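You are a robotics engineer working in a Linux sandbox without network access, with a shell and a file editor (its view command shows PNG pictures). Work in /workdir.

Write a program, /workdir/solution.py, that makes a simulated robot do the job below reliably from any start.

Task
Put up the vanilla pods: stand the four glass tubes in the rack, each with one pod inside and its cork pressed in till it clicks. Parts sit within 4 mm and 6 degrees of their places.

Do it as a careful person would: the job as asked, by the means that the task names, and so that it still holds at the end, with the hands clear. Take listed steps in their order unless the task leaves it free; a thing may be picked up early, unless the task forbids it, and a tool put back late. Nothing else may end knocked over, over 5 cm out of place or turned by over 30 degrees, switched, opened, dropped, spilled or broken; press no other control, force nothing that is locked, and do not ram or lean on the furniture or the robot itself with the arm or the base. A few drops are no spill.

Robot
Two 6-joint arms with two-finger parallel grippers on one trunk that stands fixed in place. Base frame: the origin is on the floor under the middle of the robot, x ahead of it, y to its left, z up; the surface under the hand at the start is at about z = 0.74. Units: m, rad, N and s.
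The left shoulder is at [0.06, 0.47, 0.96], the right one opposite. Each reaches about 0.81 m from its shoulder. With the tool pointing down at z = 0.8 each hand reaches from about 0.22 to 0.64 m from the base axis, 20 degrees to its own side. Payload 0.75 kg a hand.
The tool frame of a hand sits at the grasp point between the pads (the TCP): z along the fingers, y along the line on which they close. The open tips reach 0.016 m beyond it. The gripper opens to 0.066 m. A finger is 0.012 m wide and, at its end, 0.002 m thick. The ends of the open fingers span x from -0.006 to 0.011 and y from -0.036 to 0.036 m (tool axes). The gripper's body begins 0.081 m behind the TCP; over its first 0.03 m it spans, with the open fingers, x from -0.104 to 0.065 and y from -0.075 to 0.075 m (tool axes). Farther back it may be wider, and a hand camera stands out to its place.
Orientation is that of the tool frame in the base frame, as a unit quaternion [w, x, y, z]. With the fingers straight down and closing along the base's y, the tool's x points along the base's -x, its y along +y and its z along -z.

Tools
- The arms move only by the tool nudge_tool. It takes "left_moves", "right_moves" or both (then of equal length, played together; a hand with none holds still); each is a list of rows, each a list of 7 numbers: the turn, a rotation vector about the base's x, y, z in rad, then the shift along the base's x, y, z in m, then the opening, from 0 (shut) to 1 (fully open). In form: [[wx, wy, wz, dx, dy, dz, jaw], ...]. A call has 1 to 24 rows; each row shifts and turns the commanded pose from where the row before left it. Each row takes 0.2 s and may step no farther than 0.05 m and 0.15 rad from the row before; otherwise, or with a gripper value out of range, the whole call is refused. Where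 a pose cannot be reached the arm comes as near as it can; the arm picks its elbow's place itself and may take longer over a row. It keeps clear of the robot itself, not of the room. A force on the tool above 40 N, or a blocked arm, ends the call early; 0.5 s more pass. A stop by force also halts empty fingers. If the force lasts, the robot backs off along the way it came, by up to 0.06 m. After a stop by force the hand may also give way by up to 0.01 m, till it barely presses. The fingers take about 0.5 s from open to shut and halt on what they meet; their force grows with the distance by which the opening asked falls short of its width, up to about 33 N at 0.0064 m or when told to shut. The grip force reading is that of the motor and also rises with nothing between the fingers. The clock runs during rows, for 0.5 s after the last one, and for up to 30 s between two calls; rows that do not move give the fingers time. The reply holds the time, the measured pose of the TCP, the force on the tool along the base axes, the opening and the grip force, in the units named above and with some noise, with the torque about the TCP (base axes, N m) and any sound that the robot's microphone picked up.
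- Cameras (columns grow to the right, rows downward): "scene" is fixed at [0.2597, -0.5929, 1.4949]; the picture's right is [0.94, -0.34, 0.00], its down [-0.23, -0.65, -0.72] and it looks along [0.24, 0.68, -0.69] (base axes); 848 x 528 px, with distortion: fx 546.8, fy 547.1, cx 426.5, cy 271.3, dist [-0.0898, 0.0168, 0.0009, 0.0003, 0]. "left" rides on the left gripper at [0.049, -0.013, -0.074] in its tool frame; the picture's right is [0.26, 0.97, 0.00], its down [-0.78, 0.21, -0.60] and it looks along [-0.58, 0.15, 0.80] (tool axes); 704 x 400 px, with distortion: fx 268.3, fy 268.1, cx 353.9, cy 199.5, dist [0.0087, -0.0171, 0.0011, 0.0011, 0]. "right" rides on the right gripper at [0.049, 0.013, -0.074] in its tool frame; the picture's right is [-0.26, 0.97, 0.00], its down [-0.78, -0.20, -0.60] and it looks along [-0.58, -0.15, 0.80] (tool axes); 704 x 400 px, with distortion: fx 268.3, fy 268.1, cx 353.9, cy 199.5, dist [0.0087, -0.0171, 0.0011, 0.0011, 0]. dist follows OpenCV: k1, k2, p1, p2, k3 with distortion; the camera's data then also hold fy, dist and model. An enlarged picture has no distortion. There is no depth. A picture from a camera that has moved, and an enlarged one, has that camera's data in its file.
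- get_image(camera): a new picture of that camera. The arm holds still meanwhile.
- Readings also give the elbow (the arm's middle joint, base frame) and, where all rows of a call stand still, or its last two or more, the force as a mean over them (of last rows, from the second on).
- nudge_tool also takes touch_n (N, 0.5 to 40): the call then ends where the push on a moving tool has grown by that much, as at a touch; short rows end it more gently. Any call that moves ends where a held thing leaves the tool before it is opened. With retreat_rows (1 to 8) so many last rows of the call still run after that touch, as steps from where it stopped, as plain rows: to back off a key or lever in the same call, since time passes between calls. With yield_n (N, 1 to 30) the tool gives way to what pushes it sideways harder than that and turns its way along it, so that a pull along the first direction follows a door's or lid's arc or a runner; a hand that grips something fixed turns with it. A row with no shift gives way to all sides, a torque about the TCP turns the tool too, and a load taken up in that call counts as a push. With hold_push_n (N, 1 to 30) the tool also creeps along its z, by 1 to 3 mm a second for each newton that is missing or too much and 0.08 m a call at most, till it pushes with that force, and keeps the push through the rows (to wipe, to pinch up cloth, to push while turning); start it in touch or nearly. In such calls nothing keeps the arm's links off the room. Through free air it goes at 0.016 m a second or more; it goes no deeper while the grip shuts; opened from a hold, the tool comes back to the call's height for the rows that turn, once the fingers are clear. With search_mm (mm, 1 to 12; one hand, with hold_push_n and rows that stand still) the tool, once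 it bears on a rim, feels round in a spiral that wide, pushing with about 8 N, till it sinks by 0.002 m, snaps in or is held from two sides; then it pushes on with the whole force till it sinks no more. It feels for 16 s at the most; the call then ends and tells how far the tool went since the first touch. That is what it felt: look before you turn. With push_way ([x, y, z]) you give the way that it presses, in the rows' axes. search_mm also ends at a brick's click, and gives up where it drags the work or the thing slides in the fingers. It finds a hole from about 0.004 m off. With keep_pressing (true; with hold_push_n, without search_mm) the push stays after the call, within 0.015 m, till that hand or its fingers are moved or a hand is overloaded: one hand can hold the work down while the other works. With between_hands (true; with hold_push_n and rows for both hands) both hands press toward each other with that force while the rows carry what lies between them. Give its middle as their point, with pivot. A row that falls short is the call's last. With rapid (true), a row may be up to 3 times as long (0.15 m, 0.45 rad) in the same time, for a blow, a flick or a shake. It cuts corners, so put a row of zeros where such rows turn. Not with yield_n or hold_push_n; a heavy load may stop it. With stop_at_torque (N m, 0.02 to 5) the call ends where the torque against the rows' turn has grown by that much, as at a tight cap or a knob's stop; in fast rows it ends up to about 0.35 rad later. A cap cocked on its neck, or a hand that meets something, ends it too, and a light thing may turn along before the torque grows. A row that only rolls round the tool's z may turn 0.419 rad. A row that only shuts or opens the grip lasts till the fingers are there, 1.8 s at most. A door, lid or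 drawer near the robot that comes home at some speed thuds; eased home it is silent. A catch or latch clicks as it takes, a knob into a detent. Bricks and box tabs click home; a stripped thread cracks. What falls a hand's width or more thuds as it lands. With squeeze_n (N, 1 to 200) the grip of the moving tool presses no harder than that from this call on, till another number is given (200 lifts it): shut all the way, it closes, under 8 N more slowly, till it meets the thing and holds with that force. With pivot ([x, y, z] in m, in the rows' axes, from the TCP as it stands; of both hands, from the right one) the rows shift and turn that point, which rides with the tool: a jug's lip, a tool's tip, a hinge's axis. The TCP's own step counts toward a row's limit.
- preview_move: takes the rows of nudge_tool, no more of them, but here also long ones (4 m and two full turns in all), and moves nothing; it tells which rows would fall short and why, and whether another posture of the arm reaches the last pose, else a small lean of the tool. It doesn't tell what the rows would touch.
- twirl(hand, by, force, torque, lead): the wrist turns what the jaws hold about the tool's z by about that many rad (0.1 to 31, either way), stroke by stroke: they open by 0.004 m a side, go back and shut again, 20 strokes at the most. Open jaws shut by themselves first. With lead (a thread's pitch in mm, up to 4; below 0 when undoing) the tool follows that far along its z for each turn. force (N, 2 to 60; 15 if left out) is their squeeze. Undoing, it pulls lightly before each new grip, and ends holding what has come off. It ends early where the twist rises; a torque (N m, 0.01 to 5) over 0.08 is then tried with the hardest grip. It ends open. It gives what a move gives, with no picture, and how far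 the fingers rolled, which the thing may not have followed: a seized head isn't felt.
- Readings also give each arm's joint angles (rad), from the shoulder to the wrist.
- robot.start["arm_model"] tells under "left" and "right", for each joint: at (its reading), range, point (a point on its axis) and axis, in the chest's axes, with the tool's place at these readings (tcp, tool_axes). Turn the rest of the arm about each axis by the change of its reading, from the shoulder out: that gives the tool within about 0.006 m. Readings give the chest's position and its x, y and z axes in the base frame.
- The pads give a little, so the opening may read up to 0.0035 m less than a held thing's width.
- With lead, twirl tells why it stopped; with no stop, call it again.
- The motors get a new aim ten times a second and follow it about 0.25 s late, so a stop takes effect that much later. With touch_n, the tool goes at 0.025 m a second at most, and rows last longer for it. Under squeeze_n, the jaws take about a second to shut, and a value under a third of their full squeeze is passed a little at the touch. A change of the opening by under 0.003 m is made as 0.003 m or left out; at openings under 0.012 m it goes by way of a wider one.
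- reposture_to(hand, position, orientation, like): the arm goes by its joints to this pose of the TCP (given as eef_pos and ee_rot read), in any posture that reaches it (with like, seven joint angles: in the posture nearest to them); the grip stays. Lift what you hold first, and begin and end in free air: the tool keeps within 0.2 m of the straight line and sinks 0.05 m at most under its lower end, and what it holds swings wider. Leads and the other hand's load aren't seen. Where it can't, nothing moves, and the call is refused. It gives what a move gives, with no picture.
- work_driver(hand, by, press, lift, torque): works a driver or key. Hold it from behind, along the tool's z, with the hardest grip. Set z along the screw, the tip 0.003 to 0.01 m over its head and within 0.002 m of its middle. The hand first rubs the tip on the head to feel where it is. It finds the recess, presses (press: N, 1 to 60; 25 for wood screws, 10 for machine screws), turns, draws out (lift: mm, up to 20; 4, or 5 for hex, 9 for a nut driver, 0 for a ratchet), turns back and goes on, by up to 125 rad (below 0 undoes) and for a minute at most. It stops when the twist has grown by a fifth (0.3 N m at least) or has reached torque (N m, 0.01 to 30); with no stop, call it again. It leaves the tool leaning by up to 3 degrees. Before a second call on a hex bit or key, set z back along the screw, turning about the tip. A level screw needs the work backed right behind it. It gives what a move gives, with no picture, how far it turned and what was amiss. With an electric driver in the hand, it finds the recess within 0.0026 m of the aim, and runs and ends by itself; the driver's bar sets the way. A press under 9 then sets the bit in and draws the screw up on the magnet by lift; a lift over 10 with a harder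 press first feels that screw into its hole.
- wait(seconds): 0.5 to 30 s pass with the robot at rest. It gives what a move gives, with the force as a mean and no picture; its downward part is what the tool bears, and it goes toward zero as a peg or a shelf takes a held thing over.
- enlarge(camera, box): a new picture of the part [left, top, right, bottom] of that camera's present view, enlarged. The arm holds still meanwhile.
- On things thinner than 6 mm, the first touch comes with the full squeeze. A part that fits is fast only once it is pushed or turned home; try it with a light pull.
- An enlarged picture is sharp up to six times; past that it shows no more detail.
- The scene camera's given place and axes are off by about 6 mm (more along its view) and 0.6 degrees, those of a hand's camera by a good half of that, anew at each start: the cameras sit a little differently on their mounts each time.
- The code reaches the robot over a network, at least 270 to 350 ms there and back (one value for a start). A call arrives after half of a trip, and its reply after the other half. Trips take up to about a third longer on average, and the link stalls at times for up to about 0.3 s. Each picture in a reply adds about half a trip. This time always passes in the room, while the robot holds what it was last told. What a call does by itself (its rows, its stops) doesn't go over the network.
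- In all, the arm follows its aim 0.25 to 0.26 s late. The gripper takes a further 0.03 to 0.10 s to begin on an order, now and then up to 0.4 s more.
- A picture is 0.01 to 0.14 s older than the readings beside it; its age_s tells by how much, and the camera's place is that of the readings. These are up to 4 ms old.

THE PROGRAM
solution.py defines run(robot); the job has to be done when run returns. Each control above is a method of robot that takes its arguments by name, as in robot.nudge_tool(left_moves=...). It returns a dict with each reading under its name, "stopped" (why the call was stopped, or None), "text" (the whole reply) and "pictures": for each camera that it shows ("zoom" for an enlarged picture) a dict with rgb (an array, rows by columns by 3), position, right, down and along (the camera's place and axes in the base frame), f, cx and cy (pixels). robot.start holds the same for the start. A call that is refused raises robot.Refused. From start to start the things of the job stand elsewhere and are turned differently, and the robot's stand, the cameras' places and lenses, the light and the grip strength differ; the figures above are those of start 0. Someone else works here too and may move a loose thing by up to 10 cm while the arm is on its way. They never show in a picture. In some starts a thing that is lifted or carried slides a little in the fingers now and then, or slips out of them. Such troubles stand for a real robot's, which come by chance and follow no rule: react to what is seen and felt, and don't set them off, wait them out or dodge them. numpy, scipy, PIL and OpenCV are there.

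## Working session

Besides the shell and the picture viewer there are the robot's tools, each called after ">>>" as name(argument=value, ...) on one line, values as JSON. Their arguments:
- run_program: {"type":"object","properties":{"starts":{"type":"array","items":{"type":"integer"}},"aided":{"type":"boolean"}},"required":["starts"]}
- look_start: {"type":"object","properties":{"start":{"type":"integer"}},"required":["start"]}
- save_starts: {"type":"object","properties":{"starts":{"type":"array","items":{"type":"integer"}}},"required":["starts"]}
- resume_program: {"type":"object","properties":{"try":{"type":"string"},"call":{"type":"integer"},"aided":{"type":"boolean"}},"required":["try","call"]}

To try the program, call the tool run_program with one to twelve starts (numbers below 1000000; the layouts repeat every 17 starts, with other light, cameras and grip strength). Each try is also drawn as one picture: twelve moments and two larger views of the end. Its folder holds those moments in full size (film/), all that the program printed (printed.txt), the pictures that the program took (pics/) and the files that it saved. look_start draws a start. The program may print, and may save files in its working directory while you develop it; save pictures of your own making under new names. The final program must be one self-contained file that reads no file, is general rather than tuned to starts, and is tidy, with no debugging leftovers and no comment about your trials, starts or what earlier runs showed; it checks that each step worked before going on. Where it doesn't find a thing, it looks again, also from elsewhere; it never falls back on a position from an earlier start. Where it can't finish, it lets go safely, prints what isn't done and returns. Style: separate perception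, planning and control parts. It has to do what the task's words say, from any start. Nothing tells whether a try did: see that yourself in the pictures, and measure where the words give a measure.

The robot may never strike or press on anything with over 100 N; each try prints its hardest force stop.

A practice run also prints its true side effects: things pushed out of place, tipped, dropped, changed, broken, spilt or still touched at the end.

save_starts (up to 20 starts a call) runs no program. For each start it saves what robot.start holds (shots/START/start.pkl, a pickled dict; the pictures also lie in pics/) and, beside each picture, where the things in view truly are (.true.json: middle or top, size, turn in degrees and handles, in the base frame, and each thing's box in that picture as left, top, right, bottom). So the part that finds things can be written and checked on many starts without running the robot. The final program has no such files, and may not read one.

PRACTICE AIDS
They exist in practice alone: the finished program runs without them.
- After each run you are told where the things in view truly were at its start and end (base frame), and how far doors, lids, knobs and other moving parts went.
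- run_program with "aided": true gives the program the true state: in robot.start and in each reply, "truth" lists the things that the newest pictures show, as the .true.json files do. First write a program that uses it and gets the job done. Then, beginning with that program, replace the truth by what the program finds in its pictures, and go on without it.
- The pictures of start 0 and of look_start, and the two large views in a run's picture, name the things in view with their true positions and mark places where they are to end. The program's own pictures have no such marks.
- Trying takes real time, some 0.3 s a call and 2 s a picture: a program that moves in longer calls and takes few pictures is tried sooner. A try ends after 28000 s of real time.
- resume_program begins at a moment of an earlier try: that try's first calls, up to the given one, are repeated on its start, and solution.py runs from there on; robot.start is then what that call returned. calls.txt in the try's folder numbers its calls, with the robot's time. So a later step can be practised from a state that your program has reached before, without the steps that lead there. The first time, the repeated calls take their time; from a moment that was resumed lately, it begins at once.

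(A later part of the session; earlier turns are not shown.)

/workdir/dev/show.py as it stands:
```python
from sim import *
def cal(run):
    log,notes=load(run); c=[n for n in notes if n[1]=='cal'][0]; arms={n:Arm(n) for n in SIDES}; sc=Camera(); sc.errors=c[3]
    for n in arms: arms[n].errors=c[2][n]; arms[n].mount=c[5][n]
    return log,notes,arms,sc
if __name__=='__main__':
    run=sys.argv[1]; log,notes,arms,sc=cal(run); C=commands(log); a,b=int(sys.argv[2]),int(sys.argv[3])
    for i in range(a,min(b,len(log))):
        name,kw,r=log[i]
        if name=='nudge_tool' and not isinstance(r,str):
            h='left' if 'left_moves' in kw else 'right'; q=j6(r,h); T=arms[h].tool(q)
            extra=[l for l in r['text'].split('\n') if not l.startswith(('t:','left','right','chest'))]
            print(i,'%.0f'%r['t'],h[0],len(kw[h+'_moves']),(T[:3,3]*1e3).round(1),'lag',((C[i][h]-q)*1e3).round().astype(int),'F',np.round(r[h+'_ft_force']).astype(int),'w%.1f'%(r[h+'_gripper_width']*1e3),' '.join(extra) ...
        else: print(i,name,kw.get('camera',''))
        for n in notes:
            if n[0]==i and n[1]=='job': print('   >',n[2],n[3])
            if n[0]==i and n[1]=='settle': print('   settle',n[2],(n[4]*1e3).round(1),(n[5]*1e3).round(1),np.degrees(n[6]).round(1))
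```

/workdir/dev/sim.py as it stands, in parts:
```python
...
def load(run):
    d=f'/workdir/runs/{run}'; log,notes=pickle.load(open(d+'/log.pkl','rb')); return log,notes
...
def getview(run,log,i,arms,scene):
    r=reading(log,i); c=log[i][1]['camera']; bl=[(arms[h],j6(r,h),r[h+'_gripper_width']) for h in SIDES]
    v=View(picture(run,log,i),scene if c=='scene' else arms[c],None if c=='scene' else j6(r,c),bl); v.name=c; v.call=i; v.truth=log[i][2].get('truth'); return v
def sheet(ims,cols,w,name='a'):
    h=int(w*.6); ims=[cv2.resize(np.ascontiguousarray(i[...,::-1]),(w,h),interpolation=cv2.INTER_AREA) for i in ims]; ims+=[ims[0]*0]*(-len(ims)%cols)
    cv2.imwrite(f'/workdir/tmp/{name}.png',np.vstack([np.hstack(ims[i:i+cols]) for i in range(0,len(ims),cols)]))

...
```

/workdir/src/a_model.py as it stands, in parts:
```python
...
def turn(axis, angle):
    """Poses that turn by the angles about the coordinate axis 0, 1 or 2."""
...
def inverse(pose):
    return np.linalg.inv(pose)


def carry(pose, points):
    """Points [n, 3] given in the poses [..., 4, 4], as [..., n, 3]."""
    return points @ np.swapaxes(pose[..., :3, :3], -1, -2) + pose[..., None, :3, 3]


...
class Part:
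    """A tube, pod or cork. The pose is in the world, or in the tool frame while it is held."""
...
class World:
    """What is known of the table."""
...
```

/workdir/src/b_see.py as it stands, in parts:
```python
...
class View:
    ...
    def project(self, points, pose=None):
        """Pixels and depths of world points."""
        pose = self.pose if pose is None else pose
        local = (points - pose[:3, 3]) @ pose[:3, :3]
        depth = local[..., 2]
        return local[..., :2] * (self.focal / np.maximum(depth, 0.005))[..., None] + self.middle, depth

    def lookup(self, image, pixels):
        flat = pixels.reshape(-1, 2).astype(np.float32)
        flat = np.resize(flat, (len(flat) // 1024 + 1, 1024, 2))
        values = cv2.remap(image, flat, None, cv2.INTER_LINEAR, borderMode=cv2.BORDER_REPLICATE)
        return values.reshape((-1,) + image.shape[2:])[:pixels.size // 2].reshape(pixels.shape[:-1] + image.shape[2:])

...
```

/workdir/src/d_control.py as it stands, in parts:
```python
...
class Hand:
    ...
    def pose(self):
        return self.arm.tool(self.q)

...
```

>>> run_program(starts=[0,11,12,3], aided=true)

```text
start 0: the program ran to its end; ended at 299 s after 124 calls; force stops 0; side effects: podrack tube is still touched; picture: runs/016_start0/film.png
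truly, at the start (base frame, m): tube rack middle [0.553, 0.194, 0.769], turned 176.0 degrees; glass tube middle [0.566, 0.492, 0.767], turned 95.0 degrees; glass tube middle [0.571, 0.436, 0.767], turned 95.0 degrees; glass tube middle [0.577, 0.373, 0.767], turned 95.0 degrees; glass tube middle [0.582, 0.313, 0.767], turned 95.0 degrees; whole vanilla pod middle [0.61, -0.067, 0.764], turned 90.0 degrees; whole vanilla pod middle [0.61, -0.119, 0.764], turned 90.0 degrees; whole vanilla pod middle [0.611, -0.171, 0.764], turned 90.0 degrees; whole vanilla pod middle [0.611, -0.223, 0.764], turned 90.0 degrees; cork middle [0.461, -0.048, 0.762], turned 89.0 degrees; cork middle [0.562, -0.309, 0.753], turned 109.0 degrees; cork middle [0.486, -0.097, 0.762], turned 75.0 degrees; cork middle [0.486, -0.225, 0.763], turned -90.0 degrees
truly, at the end (base frame, m): tube rack middle [0.394, 0.051, 0.769], turned 173.0 degrees; glass tube middle [0.468, 0.039, 0.891], turned 11.0 degrees; glass tube middle [0.571, 0.436, 0.767], turned 95.0 degrees; glass tube middle [0.577, 0.373, 0.767], turned 95.0 degrees; glass tube middle [0.582, 0.313, 0.767], turned 95.0 degrees; whole vanilla pod middle [0.61, -0.067, 0.764], turned 90.0 degrees; whole vanilla pod middle [0.61, -0.119, 0.764], turned 90.0 degrees; whole vanilla pod middle [0.611, -0.171, 0.764], turned 90.0 degrees; whole vanilla pod middle [0.611, -0.223, 0.764], turned 90.0 degrees; cork middle [0.461, -0.048, 0.762], turned 89.0 degrees; cork middle [0.562, -0.309, 0.753], turned 109.0 degrees; cork middle [0.486, -0.097, 0.762], turned 75.0 degrees; cork middle [0.486, -0.225, 0.763], turned -90.0 degrees; pod board middle [0.575, -0.146, 0.753], turned -90.0 degrees; vanilla leaflet middle [0.831,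 0.075, 0.873], turned -89.0 degrees; tube board middle [0.574, 0.404, 0.751], turned -85.0 degrees
['tube rack', 'glass tube', 'whole vanilla pod', 'cork', 'pod board', 'tube board', 'vanilla leaflet']
G [ 0.0004 -0.0002] -0.0001 resid [[-0.0, -0.2], [-0.0, 0.0], [0.0, 0.2]]
125 the tube did not enter

start 11: the program ran to its end; ended at 998 s after 476 calls; force stops 0; side effects: podrack cork is still touched; picture: runs/016_start11/film.png
truly, at the start (base frame, m): tube rack middle [0.54, 0.024, 0.769], turned 130.0 degrees; glass tube middle [0.589, 0.394, 0.767], turned 91.0 degrees; glass tube middle [0.59, 0.337, 0.767], turned 91.0 degrees; glass tube middle [0.59, 0.274, 0.767], turned 91.0 degrees; glass tube middle [0.591, 0.214, 0.767], turned 91.0 degrees; whole vanilla pod middle [0.623, -0.155, 0.764], turned 89.0 degrees; whole vanilla pod middle [0.622, -0.207, 0.764], turned 89.0 degrees; whole vanilla pod middle [0.621, -0.259, 0.764], turned 89.0 degrees; whole vanilla pod middle [0.62, -0.311, 0.764], turned 89.0 degrees; cork middle [0.381, -0.172, 0.752], turned -25.0 degrees; cork middle [0.522, -0.26, 0.762], turned 77.0 degrees; cork middle [0.486, -0.399, 0.753], turned -73.0 degrees; cork middle [0.4, -0.262, 0.753], turned 176.0 degrees; pod board middle [0.587, -0.234, 0.753], turned -91.0 degrees; tube board middle [0.59, 0.306, 0.751], turned -89.0 degrees
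truly, at the end (base frame, m): tube rack middle [0.39, 0.027, 0.769], turned 166.0 degrees; glass tube middle [0.466, 0.008, 0.84], turned 15.0 degrees; glass tube middle [0.416, 0.02, 0.84], turned -22.0 degrees; glass tube middle [0.366, 0.033, 0.84], turned -6.0 degrees; glass tube middle [0.314, 0.045, 0.84], turned 1.0 degrees; whole vanilla pod middle [0.312, 0.046, 0.83], turned 171.0 degrees; whole vanilla pod middle [0.363, 0.033, 0.83], turned 164.0 degrees; whole vanilla pod middle [0.415, 0.024, 0.83], turned 134.0 degrees; whole vanilla pod middle [0.463, 0.011, 0.83], turned 136.0 degrees; cork middle [0.414, 0.017, 0.949], turned 44.0 degrees; cork middle [0.466, 0.008, 0.924], turned 149.0 degrees; cork middle [0.486, -0.399, 0.753], turned -73.0 degrees; cork middle [0.4, -0.262, 0.753], turned 176.0 degrees; tube board middle [0.59, 0.303, 0.751], turned -90.0 degrees; pod board middle [0.587, -0.234, 0.753], turned -91.0 degrees; vanilla leaflet middle [0.833, 0.02, 0.873], turned -90.0 degrees
['tube rack', 'glass tube', 'whole vanilla pod', 'cork', 'pod board', 'tube board', 'vanilla leaflet']
G [-0.0005 -0.0015] 0.0042 resid [[0.1, 0.5], [0.0, -0.2], [-0.1, -0.2]]
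placed tube 3 [-2.3  1.3  0. ] 0.0
placed tube 2 [-1.2 -1.7  0. ] 0.0
placed tube 1 [-0.1  1.7  0. ] 0.0
placed tube 0 [-1.2  2.6  0. ] 0.0
placed pod 3 [-2.   3.   2.5] 0.0
placed pod 2 [-2.   3.   2.5] 0.0
placed pod 1 [-3.  -0.   2.5] 0.0
placed pod 0 [-2.   1.   2.5] 0.0
426 the right arm stopped: stopped in row 4 (right hand): the held thing left the tool; the commanded pose is now the measured one
447 the fingers did not get hold of the cork
477 the right arm has no straight way

start 12: the program ran to its end; ended at 901 s after 434 calls; force stops 0; side effects: none; picture: runs/016_start12/film.png
truly, at the start (base frame, m): tube rack middle [0.529, 0.074, 0.769], turned -98.0 degrees; glass tube middle [0.59, 0.443, 0.767], turned 91.0 degrees; glass tube middle [0.591, 0.387, 0.767], turned 91.0 degrees; glass tube middle [0.593, 0.323, 0.767], turned 91.0 degrees; glass tube middle [0.594, 0.263, 0.767], turned 91.0 degrees; whole vanilla pod middle [0.608, -0.12, 0.764], turned 85.0 degrees; whole vanilla pod middle [0.603, -0.172, 0.764], turned 85.0 degrees; whole vanilla pod middle [0.599, -0.224, 0.764], turned 85.0 degrees; whole vanilla pod middle [0.594, -0.275, 0.764], turned 85.0 degrees; cork middle [0.507, -0.097, 0.762], turned -11.0 degrees; cork middle [0.476, -0.19, 0.762], turned 112.0 degrees; cork middle [0.614, -0.024, 0.753], turned 78.0 degrees; cork middle [0.431, -0.08, 0.754], turned 77.0 degrees; pod board middle [0.566, -0.195, 0.753], turned -95.0 degrees
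truly, at the end (base frame, m): tube rack middle [0.389, 0.029, 0.769], turned -18.0 degrees; glass tube middle [0.463, 0.005, 0.84], turned 24.0 degrees; glass tube middle [0.413, 0.021, 0.84], turned -8.0 degrees; glass tube middle [0.364, 0.038, 0.84], turned -6.0 degrees; glass tube middle [0.315, 0.054, 0.84], turned -4.0 degrees; whole vanilla pod middle [0.312, 0.056, 0.83], turned 172.0 degrees; whole vanilla pod middle [0.361, 0.039, 0.83], turned 164.0 degrees; whole vanilla pod middle [0.41, 0.022, 0.83], turned 172.0 degrees; whole vanilla pod middle [0.461, 0.004, 0.829], turned -166.0 degrees; cork middle [0.413, 0.021, 0.924], turned -6.0 degrees; cork middle [0.463, 0.005, 0.924], turned 40.0 degrees; cork middle [0.614, -0.024, 0.753], turned 78.0 degrees; cork middle [0.215, 0.048, 0.753], turned 97.0 degrees
['tube rack', 'glass tube', 'whole vanilla pod', 'cork', 'pod board', 'tube board', 'vanilla leaflet']
G [-0.0008 -0.0026] -0.0014 resid [[0.0, -0.3], [0.0, 0.2], [-0.0, 0.1]]
placed tube 3 [-1.8 -0.5  0. ] 0.0
placed tube 2 [-1.5 -1.   0. ] 0.0
placed tube 1 [-2.1 -0.4  0. ] 0.0
placed tube 0 [-1.8 -0.8  0. ] 0.0
placed pod 3 [-4.   1.   2.5] 0.0
placed pod 2 [-3.   1.   2.5] 0.0
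placed pod 1 [-3.   1.   2.5] 0.0
placed pod 0 [-3.   2.   2.5] 0.0
placed cork 3 [0.  0.  1.5] 0.0
placed cork 2 [-1.   0.   1.5] 0.0
412 the fingers did not get hold of the cork
420 no cork is within reach
425 no cork is within reach

start 3: the program ran to its end; ended at 907 s after 409 calls; force stops 0; side effects: podrack cork is still touched; picture: runs/016_start3/film.png
truly, at the start (base frame, m): tube rack middle [0.617, 0.069, 0.769], turned 65.0 degrees; glass tube middle [0.574, 0.447, 0.767], turned 94.0 degrees; glass tube middle [0.578, 0.391, 0.767], turned 94.0 degrees; glass tube middle [0.583, 0.328, 0.767], turned 94.0 degrees; glass tube middle [0.588, 0.268, 0.767], turned 94.0 degrees; whole vanilla pod middle [0.6, -0.121, 0.764], turned 93.0 degrees; whole vanilla pod middle [0.603, -0.173, 0.764], turned 93.0 degrees; whole vanilla pod middle [0.605, -0.225, 0.764], turned 93.0 degrees; whole vanilla pod middle [0.608, -0.277, 0.764], turned 93.0 degrees; cork middle [0.437, -0.285, 0.753], turned -165.0 degrees; cork middle [0.447, -0.18, 0.762], turned 147.0 degrees; cork middle [0.481, -0.232, 0.763], turned -87.0 degrees; cork middle [0.526, -0.368, 0.753], turned 173.0 degrees; pod board middle [0.569, -0.202, 0.753], turned -87.0 degrees; tube board middle [0.581, 0.359, 0.751], turned -86.0 degrees
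truly, at the end (base frame, m): tube rack middle [0.393, 0.026, 0.769], turned -9.0 degrees; glass tube middle [0.47, 0.014, 0.84], turned 17.0 degrees; glass tube middle [0.418, 0.022, 0.84], turned -9.0 degrees; glass tube middle [0.367, 0.029, 0.84], turned 2.0 degrees; glass tube middle [0.316, 0.038, 0.84], turned -6.0 degrees; whole vanilla pod middle [0.312, 0.038, 0.83], turned 171.0 degrees; whole vanilla pod middle [0.363, 0.031, 0.83], turned 164.0 degrees; whole vanilla pod middle [0.415, 0.023, 0.83], turned 165.0 degrees; whole vanilla pod middle [0.467, 0.016, 0.83], turned 134.0 degrees; cork middle [0.437, -0.285, 0.753], turned -165.0 degrees; cork middle [0.446, -0.18, 0.762], turned 147.0 degrees; cork middle [0.463, 0.011, 0.956], turned -5.0 degrees; cork middle [0.526, -0.368, 0.753], turned 173.0 degrees; pod board middle [0.568, -0.202, 0.753], turned -87.0 degrees; vanilla leaflet middle [0.824, 0.028, 0.873], turned -90.0 degrees; tube board middle [0.581, 0.358, 0.751], turned -86.0 degrees
['tube rack', 'glass tube', 'whole vanilla pod', 'cork', 'pod board', 'tube board', 'vanilla leaflet']
G [ 0.0019 -0.0002] 0.0054 resid [[-0.0, -0.1], [-0.0, 0.2], [0.0, -0.1]]
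placed tube 3 [0.7 2.3 0. ] 0.0
placed tube 2 [1.1 2.  0. ] 0.0
placed tube 1 [ 0.3 -0.1  0. ] 0.0
placed tube 0 [ 0.6 -0.   0. ] 0.0
placed pod 3 [-3.   2.   2.5] 0.0
placed pod 2 [-3.   1.   2.5] 0.0
placed pod 1 [-4.   2.   2.5] 0.0
placed pod 0 [-4.  -0.   2.5] 0.0
410 the right arm stopped: out of reach
```

```bash
cd /workdir/dev; python - <<'EOF'
from show import *
import re
for st in (0,11,12,3):
    log,notes=load(f'016_start{st}')
    for i,l in enumerate(log):
        if not isinstance(l[2],str):
            for x in l[2].get('text','').split('\n'):
                if re.search('thud|click|sound|heard|reach',x): print(st,i,x[:170])
    print([(n[0],n[2][:4]) for n in notes if n[1]=='job' and n[2] in('press','lay_down')])
EOF
python show.py 016_start12 333 372 | cut -c1-125 | grep -v enlarge;  python show.py 016_start0 118 126 | cut -c1-125 | grep -v enlarge
```

```text
[]
11 255 heard: thud
11 293 heard: thud
11 335 heard: thud
11 373 heard: thud
11 423 heard: snap
[(418, 'pres')]
12 241 heard: thud
12 299 heard: thud
12 331 heard: thud
12 361 heard: snap
12 393 heard: snap
[(356, 'pres'), (387, 'pres')]
3 282 heard: thud
3 316 heard: thud
3 351 heard: thud
3 385 heard: thud
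3 409 right hand out of reach, approached as far as the arm can: row 9 (row 9: joint 6 at its end (1 is at the shoulder); short by 0.005 m and 0.07 rad)
[]
333 723 r 6 [316.   -8.9 931.6] lag [ -5 -24  -3  -1   2  -3] F [ 3  3 -6] w20.3 
   > choose ['cork', 3]
   > fetch ['right']
336 730 r 22 [ 473.4 -233.5  823.3] lag [ -1 -18 -12  -1   6  -3] F [-6 -1 -2] w44.3 
339 734 r 6 [ 473.9 -213.7  797.5] lag [ -6 -16 -12   0   8  -4] F [-7 -2  0] w44.3 
   settle 0 [-1.1  0.7  0.9] [-1.1  0.7  0.9] [-0.1 -0.1  0. ]
340 736 r 7 [ 473.5 -199.1  773.8] lag [ -7 -13 -16  -2   9  -1] F [-4 -1  0] w44.3 
341 738 r 4 [ 474.1 -199.4  773.6] lag [ -4 -18  -9  -1   2  -5] F [ 2  0 -2] w44.3 
342 739 r 4 [ 474.8 -199.8  773.4] lag [ -4 -18  -9   1   3  -1] F [ 0 -1 -1] w44.3 
   settle 2 [-1.4  0.5  0.9] [-0.2 -0.2  0.5] [-0.2 -0.5  0. ]
343 741 r 4 [ 474.7 -200.1  773.2] lag [ -4 -18  -9   4   3  -4] F [-1  0  0] w26.0 
344 744 r 8 [ 474.1 -199.6  831. ] lag [ -6 -21 -11   5   7  -9] F [-2  0 -2] w26.0 
   > put_in ['right', 3]
   > aim ['right', 3]
345 747 l 10 [501.2 106.3 996. ] lag [  3  -8 -22   7   4   8] F [-7  3  0] w0.0 
346 752 r 20 [ 464.8 -129.   890.2] lag [  0 -38 -11  -2   5  -9] F [ 2  1 -8] w26.0 
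347 757 r 20 [444.8 -62.9 982.7] lag [ -5 -35  -9   2  -4 -11] F [ 3  3 -4] w26.0 
348 762 r 20 [457.9  -1.6 960.4] lag [ -1 -24  -4  -4   0  -2] F [-1 -3 -2] w26.0 
349 764 r 4 [457.2  -1.  962.9] lag [ -3 -22  -2   1  -3  -5] F [2 5 1] w26.0 
350 765 r 4 [457.2  -0.7 961.6] lag [ -3 -22  -4   0   0  -4] F [3 4 2] w26.0 
   settle 2 [ 1.3 -0.9 -1. ] [0.4 0.  0.2] [0.1 0.6 0.1]
   > lower ['right']
354 769 r 7 [454.9   0.1 953.6] lag [ -3 -16  -8  -2  -5  -1] F [ -9 -11  -4] w26.0 
355 771 r 4 [455.6   1.  952.2] lag [ -3 -19  -5  -2  -4  -4] F [1 2 0] w26.0 
   settle 1 [-1.1 -1.1  1.5] [-0.3 -0.   0.2] [ 0.3 -0.2  0. ]
356 773 r 8 [456.5   2.8 937.5] lag [ -3 -18   4  -4  -5   3] F [3 5 2] w26.0 
   > press ['right']
357 775 r 4 [457.    2.8 937.3] lag [-3 -7 -1  6  4 -5] F [6 9 8] w26.0 
358 776 r 4 [457.1   2.2 937.1] lag [-3  5 10  7 -1 -3] F [-4 -7 10] w26.2 
359 778 r 4 [457.4   2.2 937.3] lag [-3 18 14 12  9 -5] F [-3 -4 14] w26.2 
360 780 r 4 [457.2   1.3 934.9] lag [-4 27 21 19  6 -6] F [ -8 -10  18] w26.0 
361 782 r 4 [456.1   1.7 932.9] lag [-5 40 27 19 12 -2] F [ 0  0 25] w26.0 heard: snap
362 783 r 4 [455.2   0.2 925.7] lag [-3 49 31 24 16  3] F [ 1  2 26] w26.2 
363 785 r 4 [450.5   0.4 911.4] lag [ -8  55  37  21  18 -28] F [ 1  0 31] w22.6 
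364 786 r 2 [450.6   0.8 911.1] lag [ -3 -23   2  -3  -8  -5] F [-3 -4  0] w22.6 
   > let_go ['right']
365 788 r 2 [450.9   1.2 911.8] lag [ -3 -23   4  -3  -8  -5] F [-6 -8 -1] w39.7 
366 790 r 7 [439.5  -1.4 927.1] lag [ -1 -30  -5  -6   1  -1] F [ 5  6 -2] w39.7 
367 792 r 6 [423.1  -5.2 955.8] lag [ -1 -29  -3  -3  -4  -6] F [ 7 12  1] w39.7 
   > choose ['cork', 2]
   > fetch ['right']
370 799 r 20 [490.  -86.9 949.3] lag [ -6 -14   7   1 -10   4] F [3 2 5] w43.7 
371 804 r 20 [ 495.  -122.   835.2] lag [  0 -17  -7  -3   0   2] F [-5 -2  0] w43.7 
118 287 l 4 [469.4  41.5 907.1] lag [  2 -20  -4   5   2   3] F [ 7 -5 -5] w21.4 
119 289 l 4 [469.3  41.7 906.1] lag [  2 -20  -6   3   4   5] F [ 2 -1 -2] w21.4 
120 290 l 4 [468.4  40.9 906.1] lag [  1 -20  -5   8   3   2] F [ 2 -1 -4] w21.4 
121 292 l 4 [468.4  40.9 906.1] lag [  2 -20  -5   9   3  -2] F [ 2 -1 -3] w21.4 
122 294 l 4 [468.7  40.9 906.9] lag [  2 -18  -5  10   5  -1] F [-1  1  0] w21.4 
   settle 6 [ 0.6  1.1 -0.4] [-0.   0.1  0.9] [ 0.3 -0.3  0.1]
123 296 l 8 [471.7  40.7 900.1] lag [  2  -5  -2  -8 -10 -15] F [ 2 -1  6] w21.3 
124 298 l 6 [467.3  41.4 911. ] lag [  0 -28 -11   1  -3  12] F [ 5 -4 -6] w21.1 
```

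```bash
cd /workdir/dev; python - <<'EOF'
from show import *
log,notes=load('016_start3'); print([j['range'] for j in log[0][2]['arm_model']['right']['joints']] if 'joints' in log[0][2]['arm_model']['right'] else log[0][2]['arm_model']['right'])
EOF
cat >> show.py <<'EOF'
def unplain(a,run,log,arms,sc):
    if isinstance(a,tuple) and a[0]=='view': return getview(run,log,a[1],arms,sc)
    if isinstance(a,tuple) and a[0]=='part': return Part(a[1],a[2].copy(),a[3])
    if isinstance(a,tuple) and a[0]=='world': return World({k:v.copy() for k,v in a[1].items()},[Part(p[1],p[2].copy(),p[3]) for p in a[2]],[set(s) for s in a[3]],a[4].copy())
    if isinstance(a,list): return [unplain(b,run,log,arms,sc) for b in a]
    return a
def cases(run,name,kind=None):
    log,notes,arms,sc=cal(run); G=[n[2] for n in notes if n[1]=='G']
    for n in notes:
        if n[1]=='see' and n[2]==name and (kind is None or kind in [x[1] if isinstance(x,tuple) else x for x in n[3] if isinstance(x,(tuple,str))]):
            yield n[0],unplain(n[3],run,log,arms,sc),unplain(n[4],run,log,arms,sc)
EOF
python - <<'EOF'
from show import *
ims=[]
for run in ('016_start12','016_start3'):
  for kind in ('tube','pod','cork'):
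    a=next(cases(run,'refit_part',kind))[1][0]; b=next(cases(run,'refit_held',kind))[1][0]
    ims+=[v.rgb for v in a+b]; print([(v.name,round(v.focal)) for v in a+b])
sheet(ims,5,390)
EOF
```

```text
{'at': [0.69988, 0.08884, 0.0, 1.54881, -0.00017, 1.51774, 0.69412], 'range': [[-3.05433, 3.05433], [-1.81514, 1.22173], [0.0, 0.0], [0.03491, 3.10669], [-3.05433, 3.05433], [-1.8326, 2.19911], [-3.05433, 3.05433]], 'point': [[0.06, -0.47, -0.0481], [0.06, -0.47, 0.0], [0.06, -0.47, 0.0], [0.1257, -0.4147, 0.2935], [0.2784, -0.2861, 0.2802], [0.3547, -0.2218, 0.2735], [0.3536, -0.2228, 0.1688]], 'axis': [[0.0, 0.0, 1.0], [-0.6441, 0.7649, 0.0], [0.0, 0.0, 0.0], [-0.6441, 0.7649, 0.0], [0.7632, 0.6427, -0.0668], [-0.6441, 0.7649, -0.0002], [-0.0104, -0.009, -0.9999]], 'slides': [False, False, False, False, False, False, False], 'tcp': [0.3527, -0.2236, 0.0738], 'tool_axes': [[-0.9999, -0.0049, 0.0097], [-0.005, 0.9999, -0.0089], [-0.0096, -0.009, -0.9999]]}
[('scene', 2115), ('left', 317), ('scene', 2937), ('right', 240), ('left', 236)]
[('scene', 2640), ('right', 311), ('scene', 2565), ('left', 304), ('right', 226)]
[('scene', 3904), ('right', 474), ('scene', 2984), ('left', 551), ('right', 287)]
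[('scene', 3039), ('left', 308), ('scene', 1972), ('right', 226), ('left', 226)]
[('scene', 2877), ('right', 307), ('scene', 1529), ('left', 300), ('right', 226)]
[('scene', 3048), ('right', 418), ('scene', 2047), ('left', 345), ('right', 226)]
```

View /workdir/tmp/a.png

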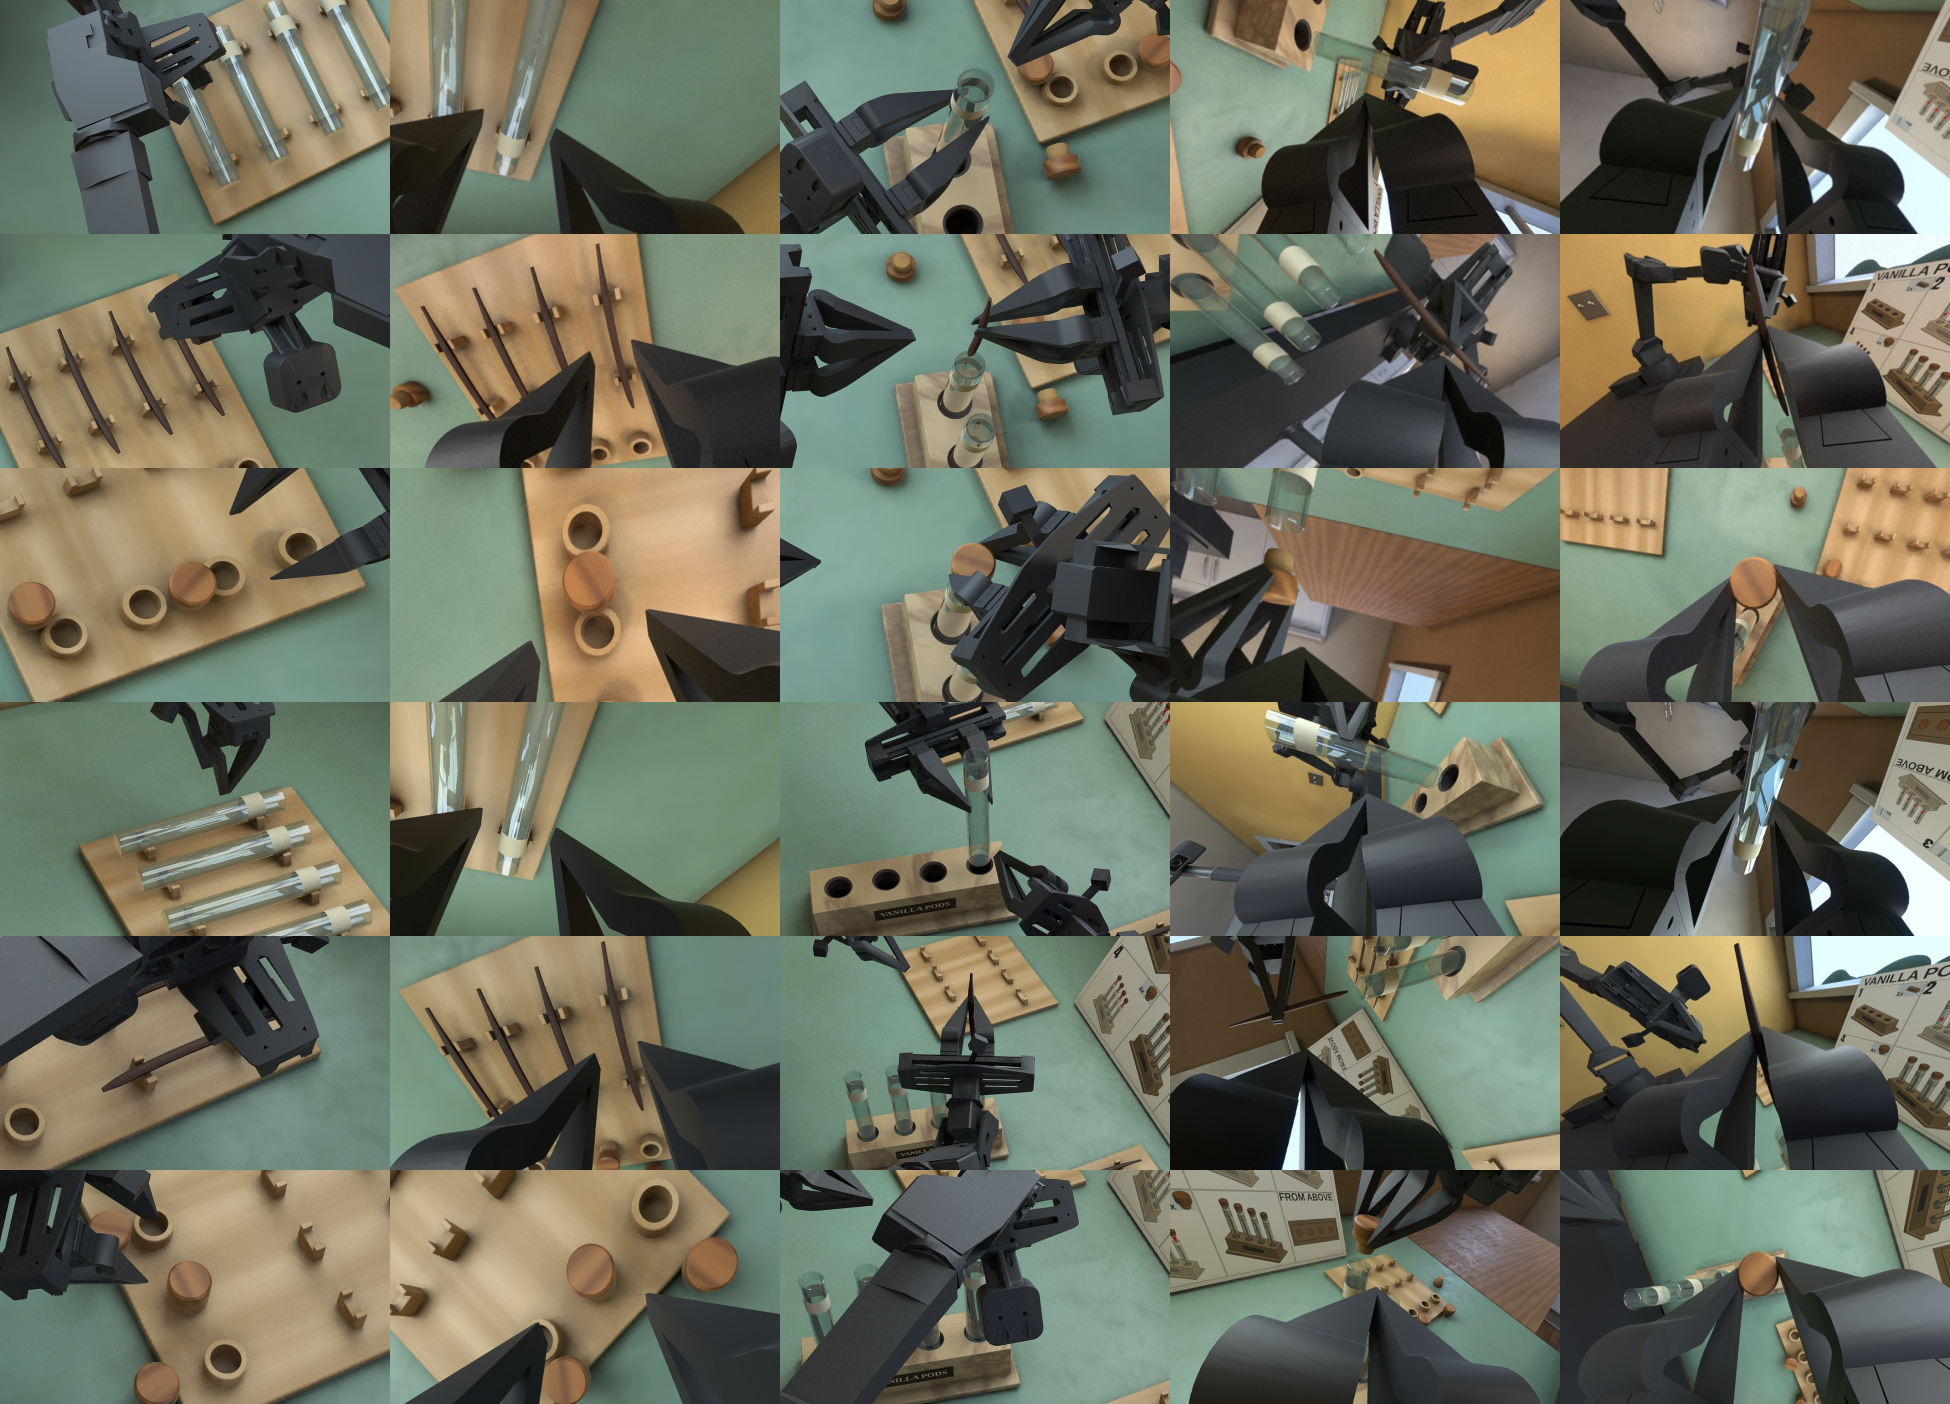

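```bash
cd /workdir/dev; python - <<'EOF'
from show import *
for st in range(17):
    p=pickle.load(open(f'/workdir/shots/{st}/start.pkl','rb'))['pictures']['scene']; print(st,np.round(p['position'],2),round(p['f']),end=' | ')
def flat(v,T,hw,hl,k=8000):
    loc=carry(inverse(T),v.pose[None,:3,3])[0]; F=T@turn(2,np.arctan2(loc[1],loc[0]))
    yy,zz=np.meshgrid(np.arange(-hw,hw,1/k),np.arange(-hl,hl,1/k),indexing='ij'); P=carry(F,np.stack([0*yy,yy,zz],-1).reshape(-1,3))
    im=v.lookup(v.rgb,v.project(P)[0]).reshape(yy.shape+(3,)).copy()
    for z in np.arange(-.09,.0901,.01):
        c=int((z+hl)*k)
        if 0<=c<im.shape[1]: im[:8 if abs(z)>1e-5 else 20,c]=(255,0,0)
    im[im.shape[0]//2,:15]=(255,0,0); return im,np.degrees(np.arctan2(loc[1],loc[0]))
ims=[]
for run in ('016_start12','016_start3','016_start11'):
    for k,(i,a,r) in enumerate(cases(run,'refit_part','pod')):
        if k in(0,2) or (k==1 and run[-1]=='2'):
            im,h=flat(a[0][1 if k==0 else 0],r.pose,.012,.095); ims.append(im); print(round(h),end=' ')
i,a,r=next(cases('016_start3','refit_part','tube')); ims.append(flat(a[0][0],r.pose,.018,.095)[0])
cv2.imwrite('../tmp/a.png',np.vstack(ims)[...,::-1])
EOF
```

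```text
0 [ 0.26 -0.59  1.49] 547 | 1 [ 0.06 -0.78  1.67] 466 | 2 [ 0.17 -0.67  1.39] 617 | 3 [ 0.28 -0.56  1.59] 520 | 4 [ 0.13 -0.91  1.71] 672 | 5 [ 0.03 -0.67  1.91] 672 | 6 [-0.01 -0.57  1.79] 499 | 7 [-0.17 -0.8   2.2 ] 672 | 8 [ 0.01 -0.94  1.59] 672 | 9 [ 0.25 -0.45  1.58] 539 | 10 [ 0.17 -0.85  1.82] 672 | 11 [ 0.15 -0.67  1.95] 672 | 12 [0.29 0.2  1.79] 662 | 13 [ 0.09 -0.74  1.83] 672 | 14 [ 0.01 -0.99  2.04] 672 | 15 [ 0.21 -0.73  1.78] 672 | 16 [ 0.34 -0.73  1.49] 532 | -176 159 161 -174 -156 -174 -158 
```

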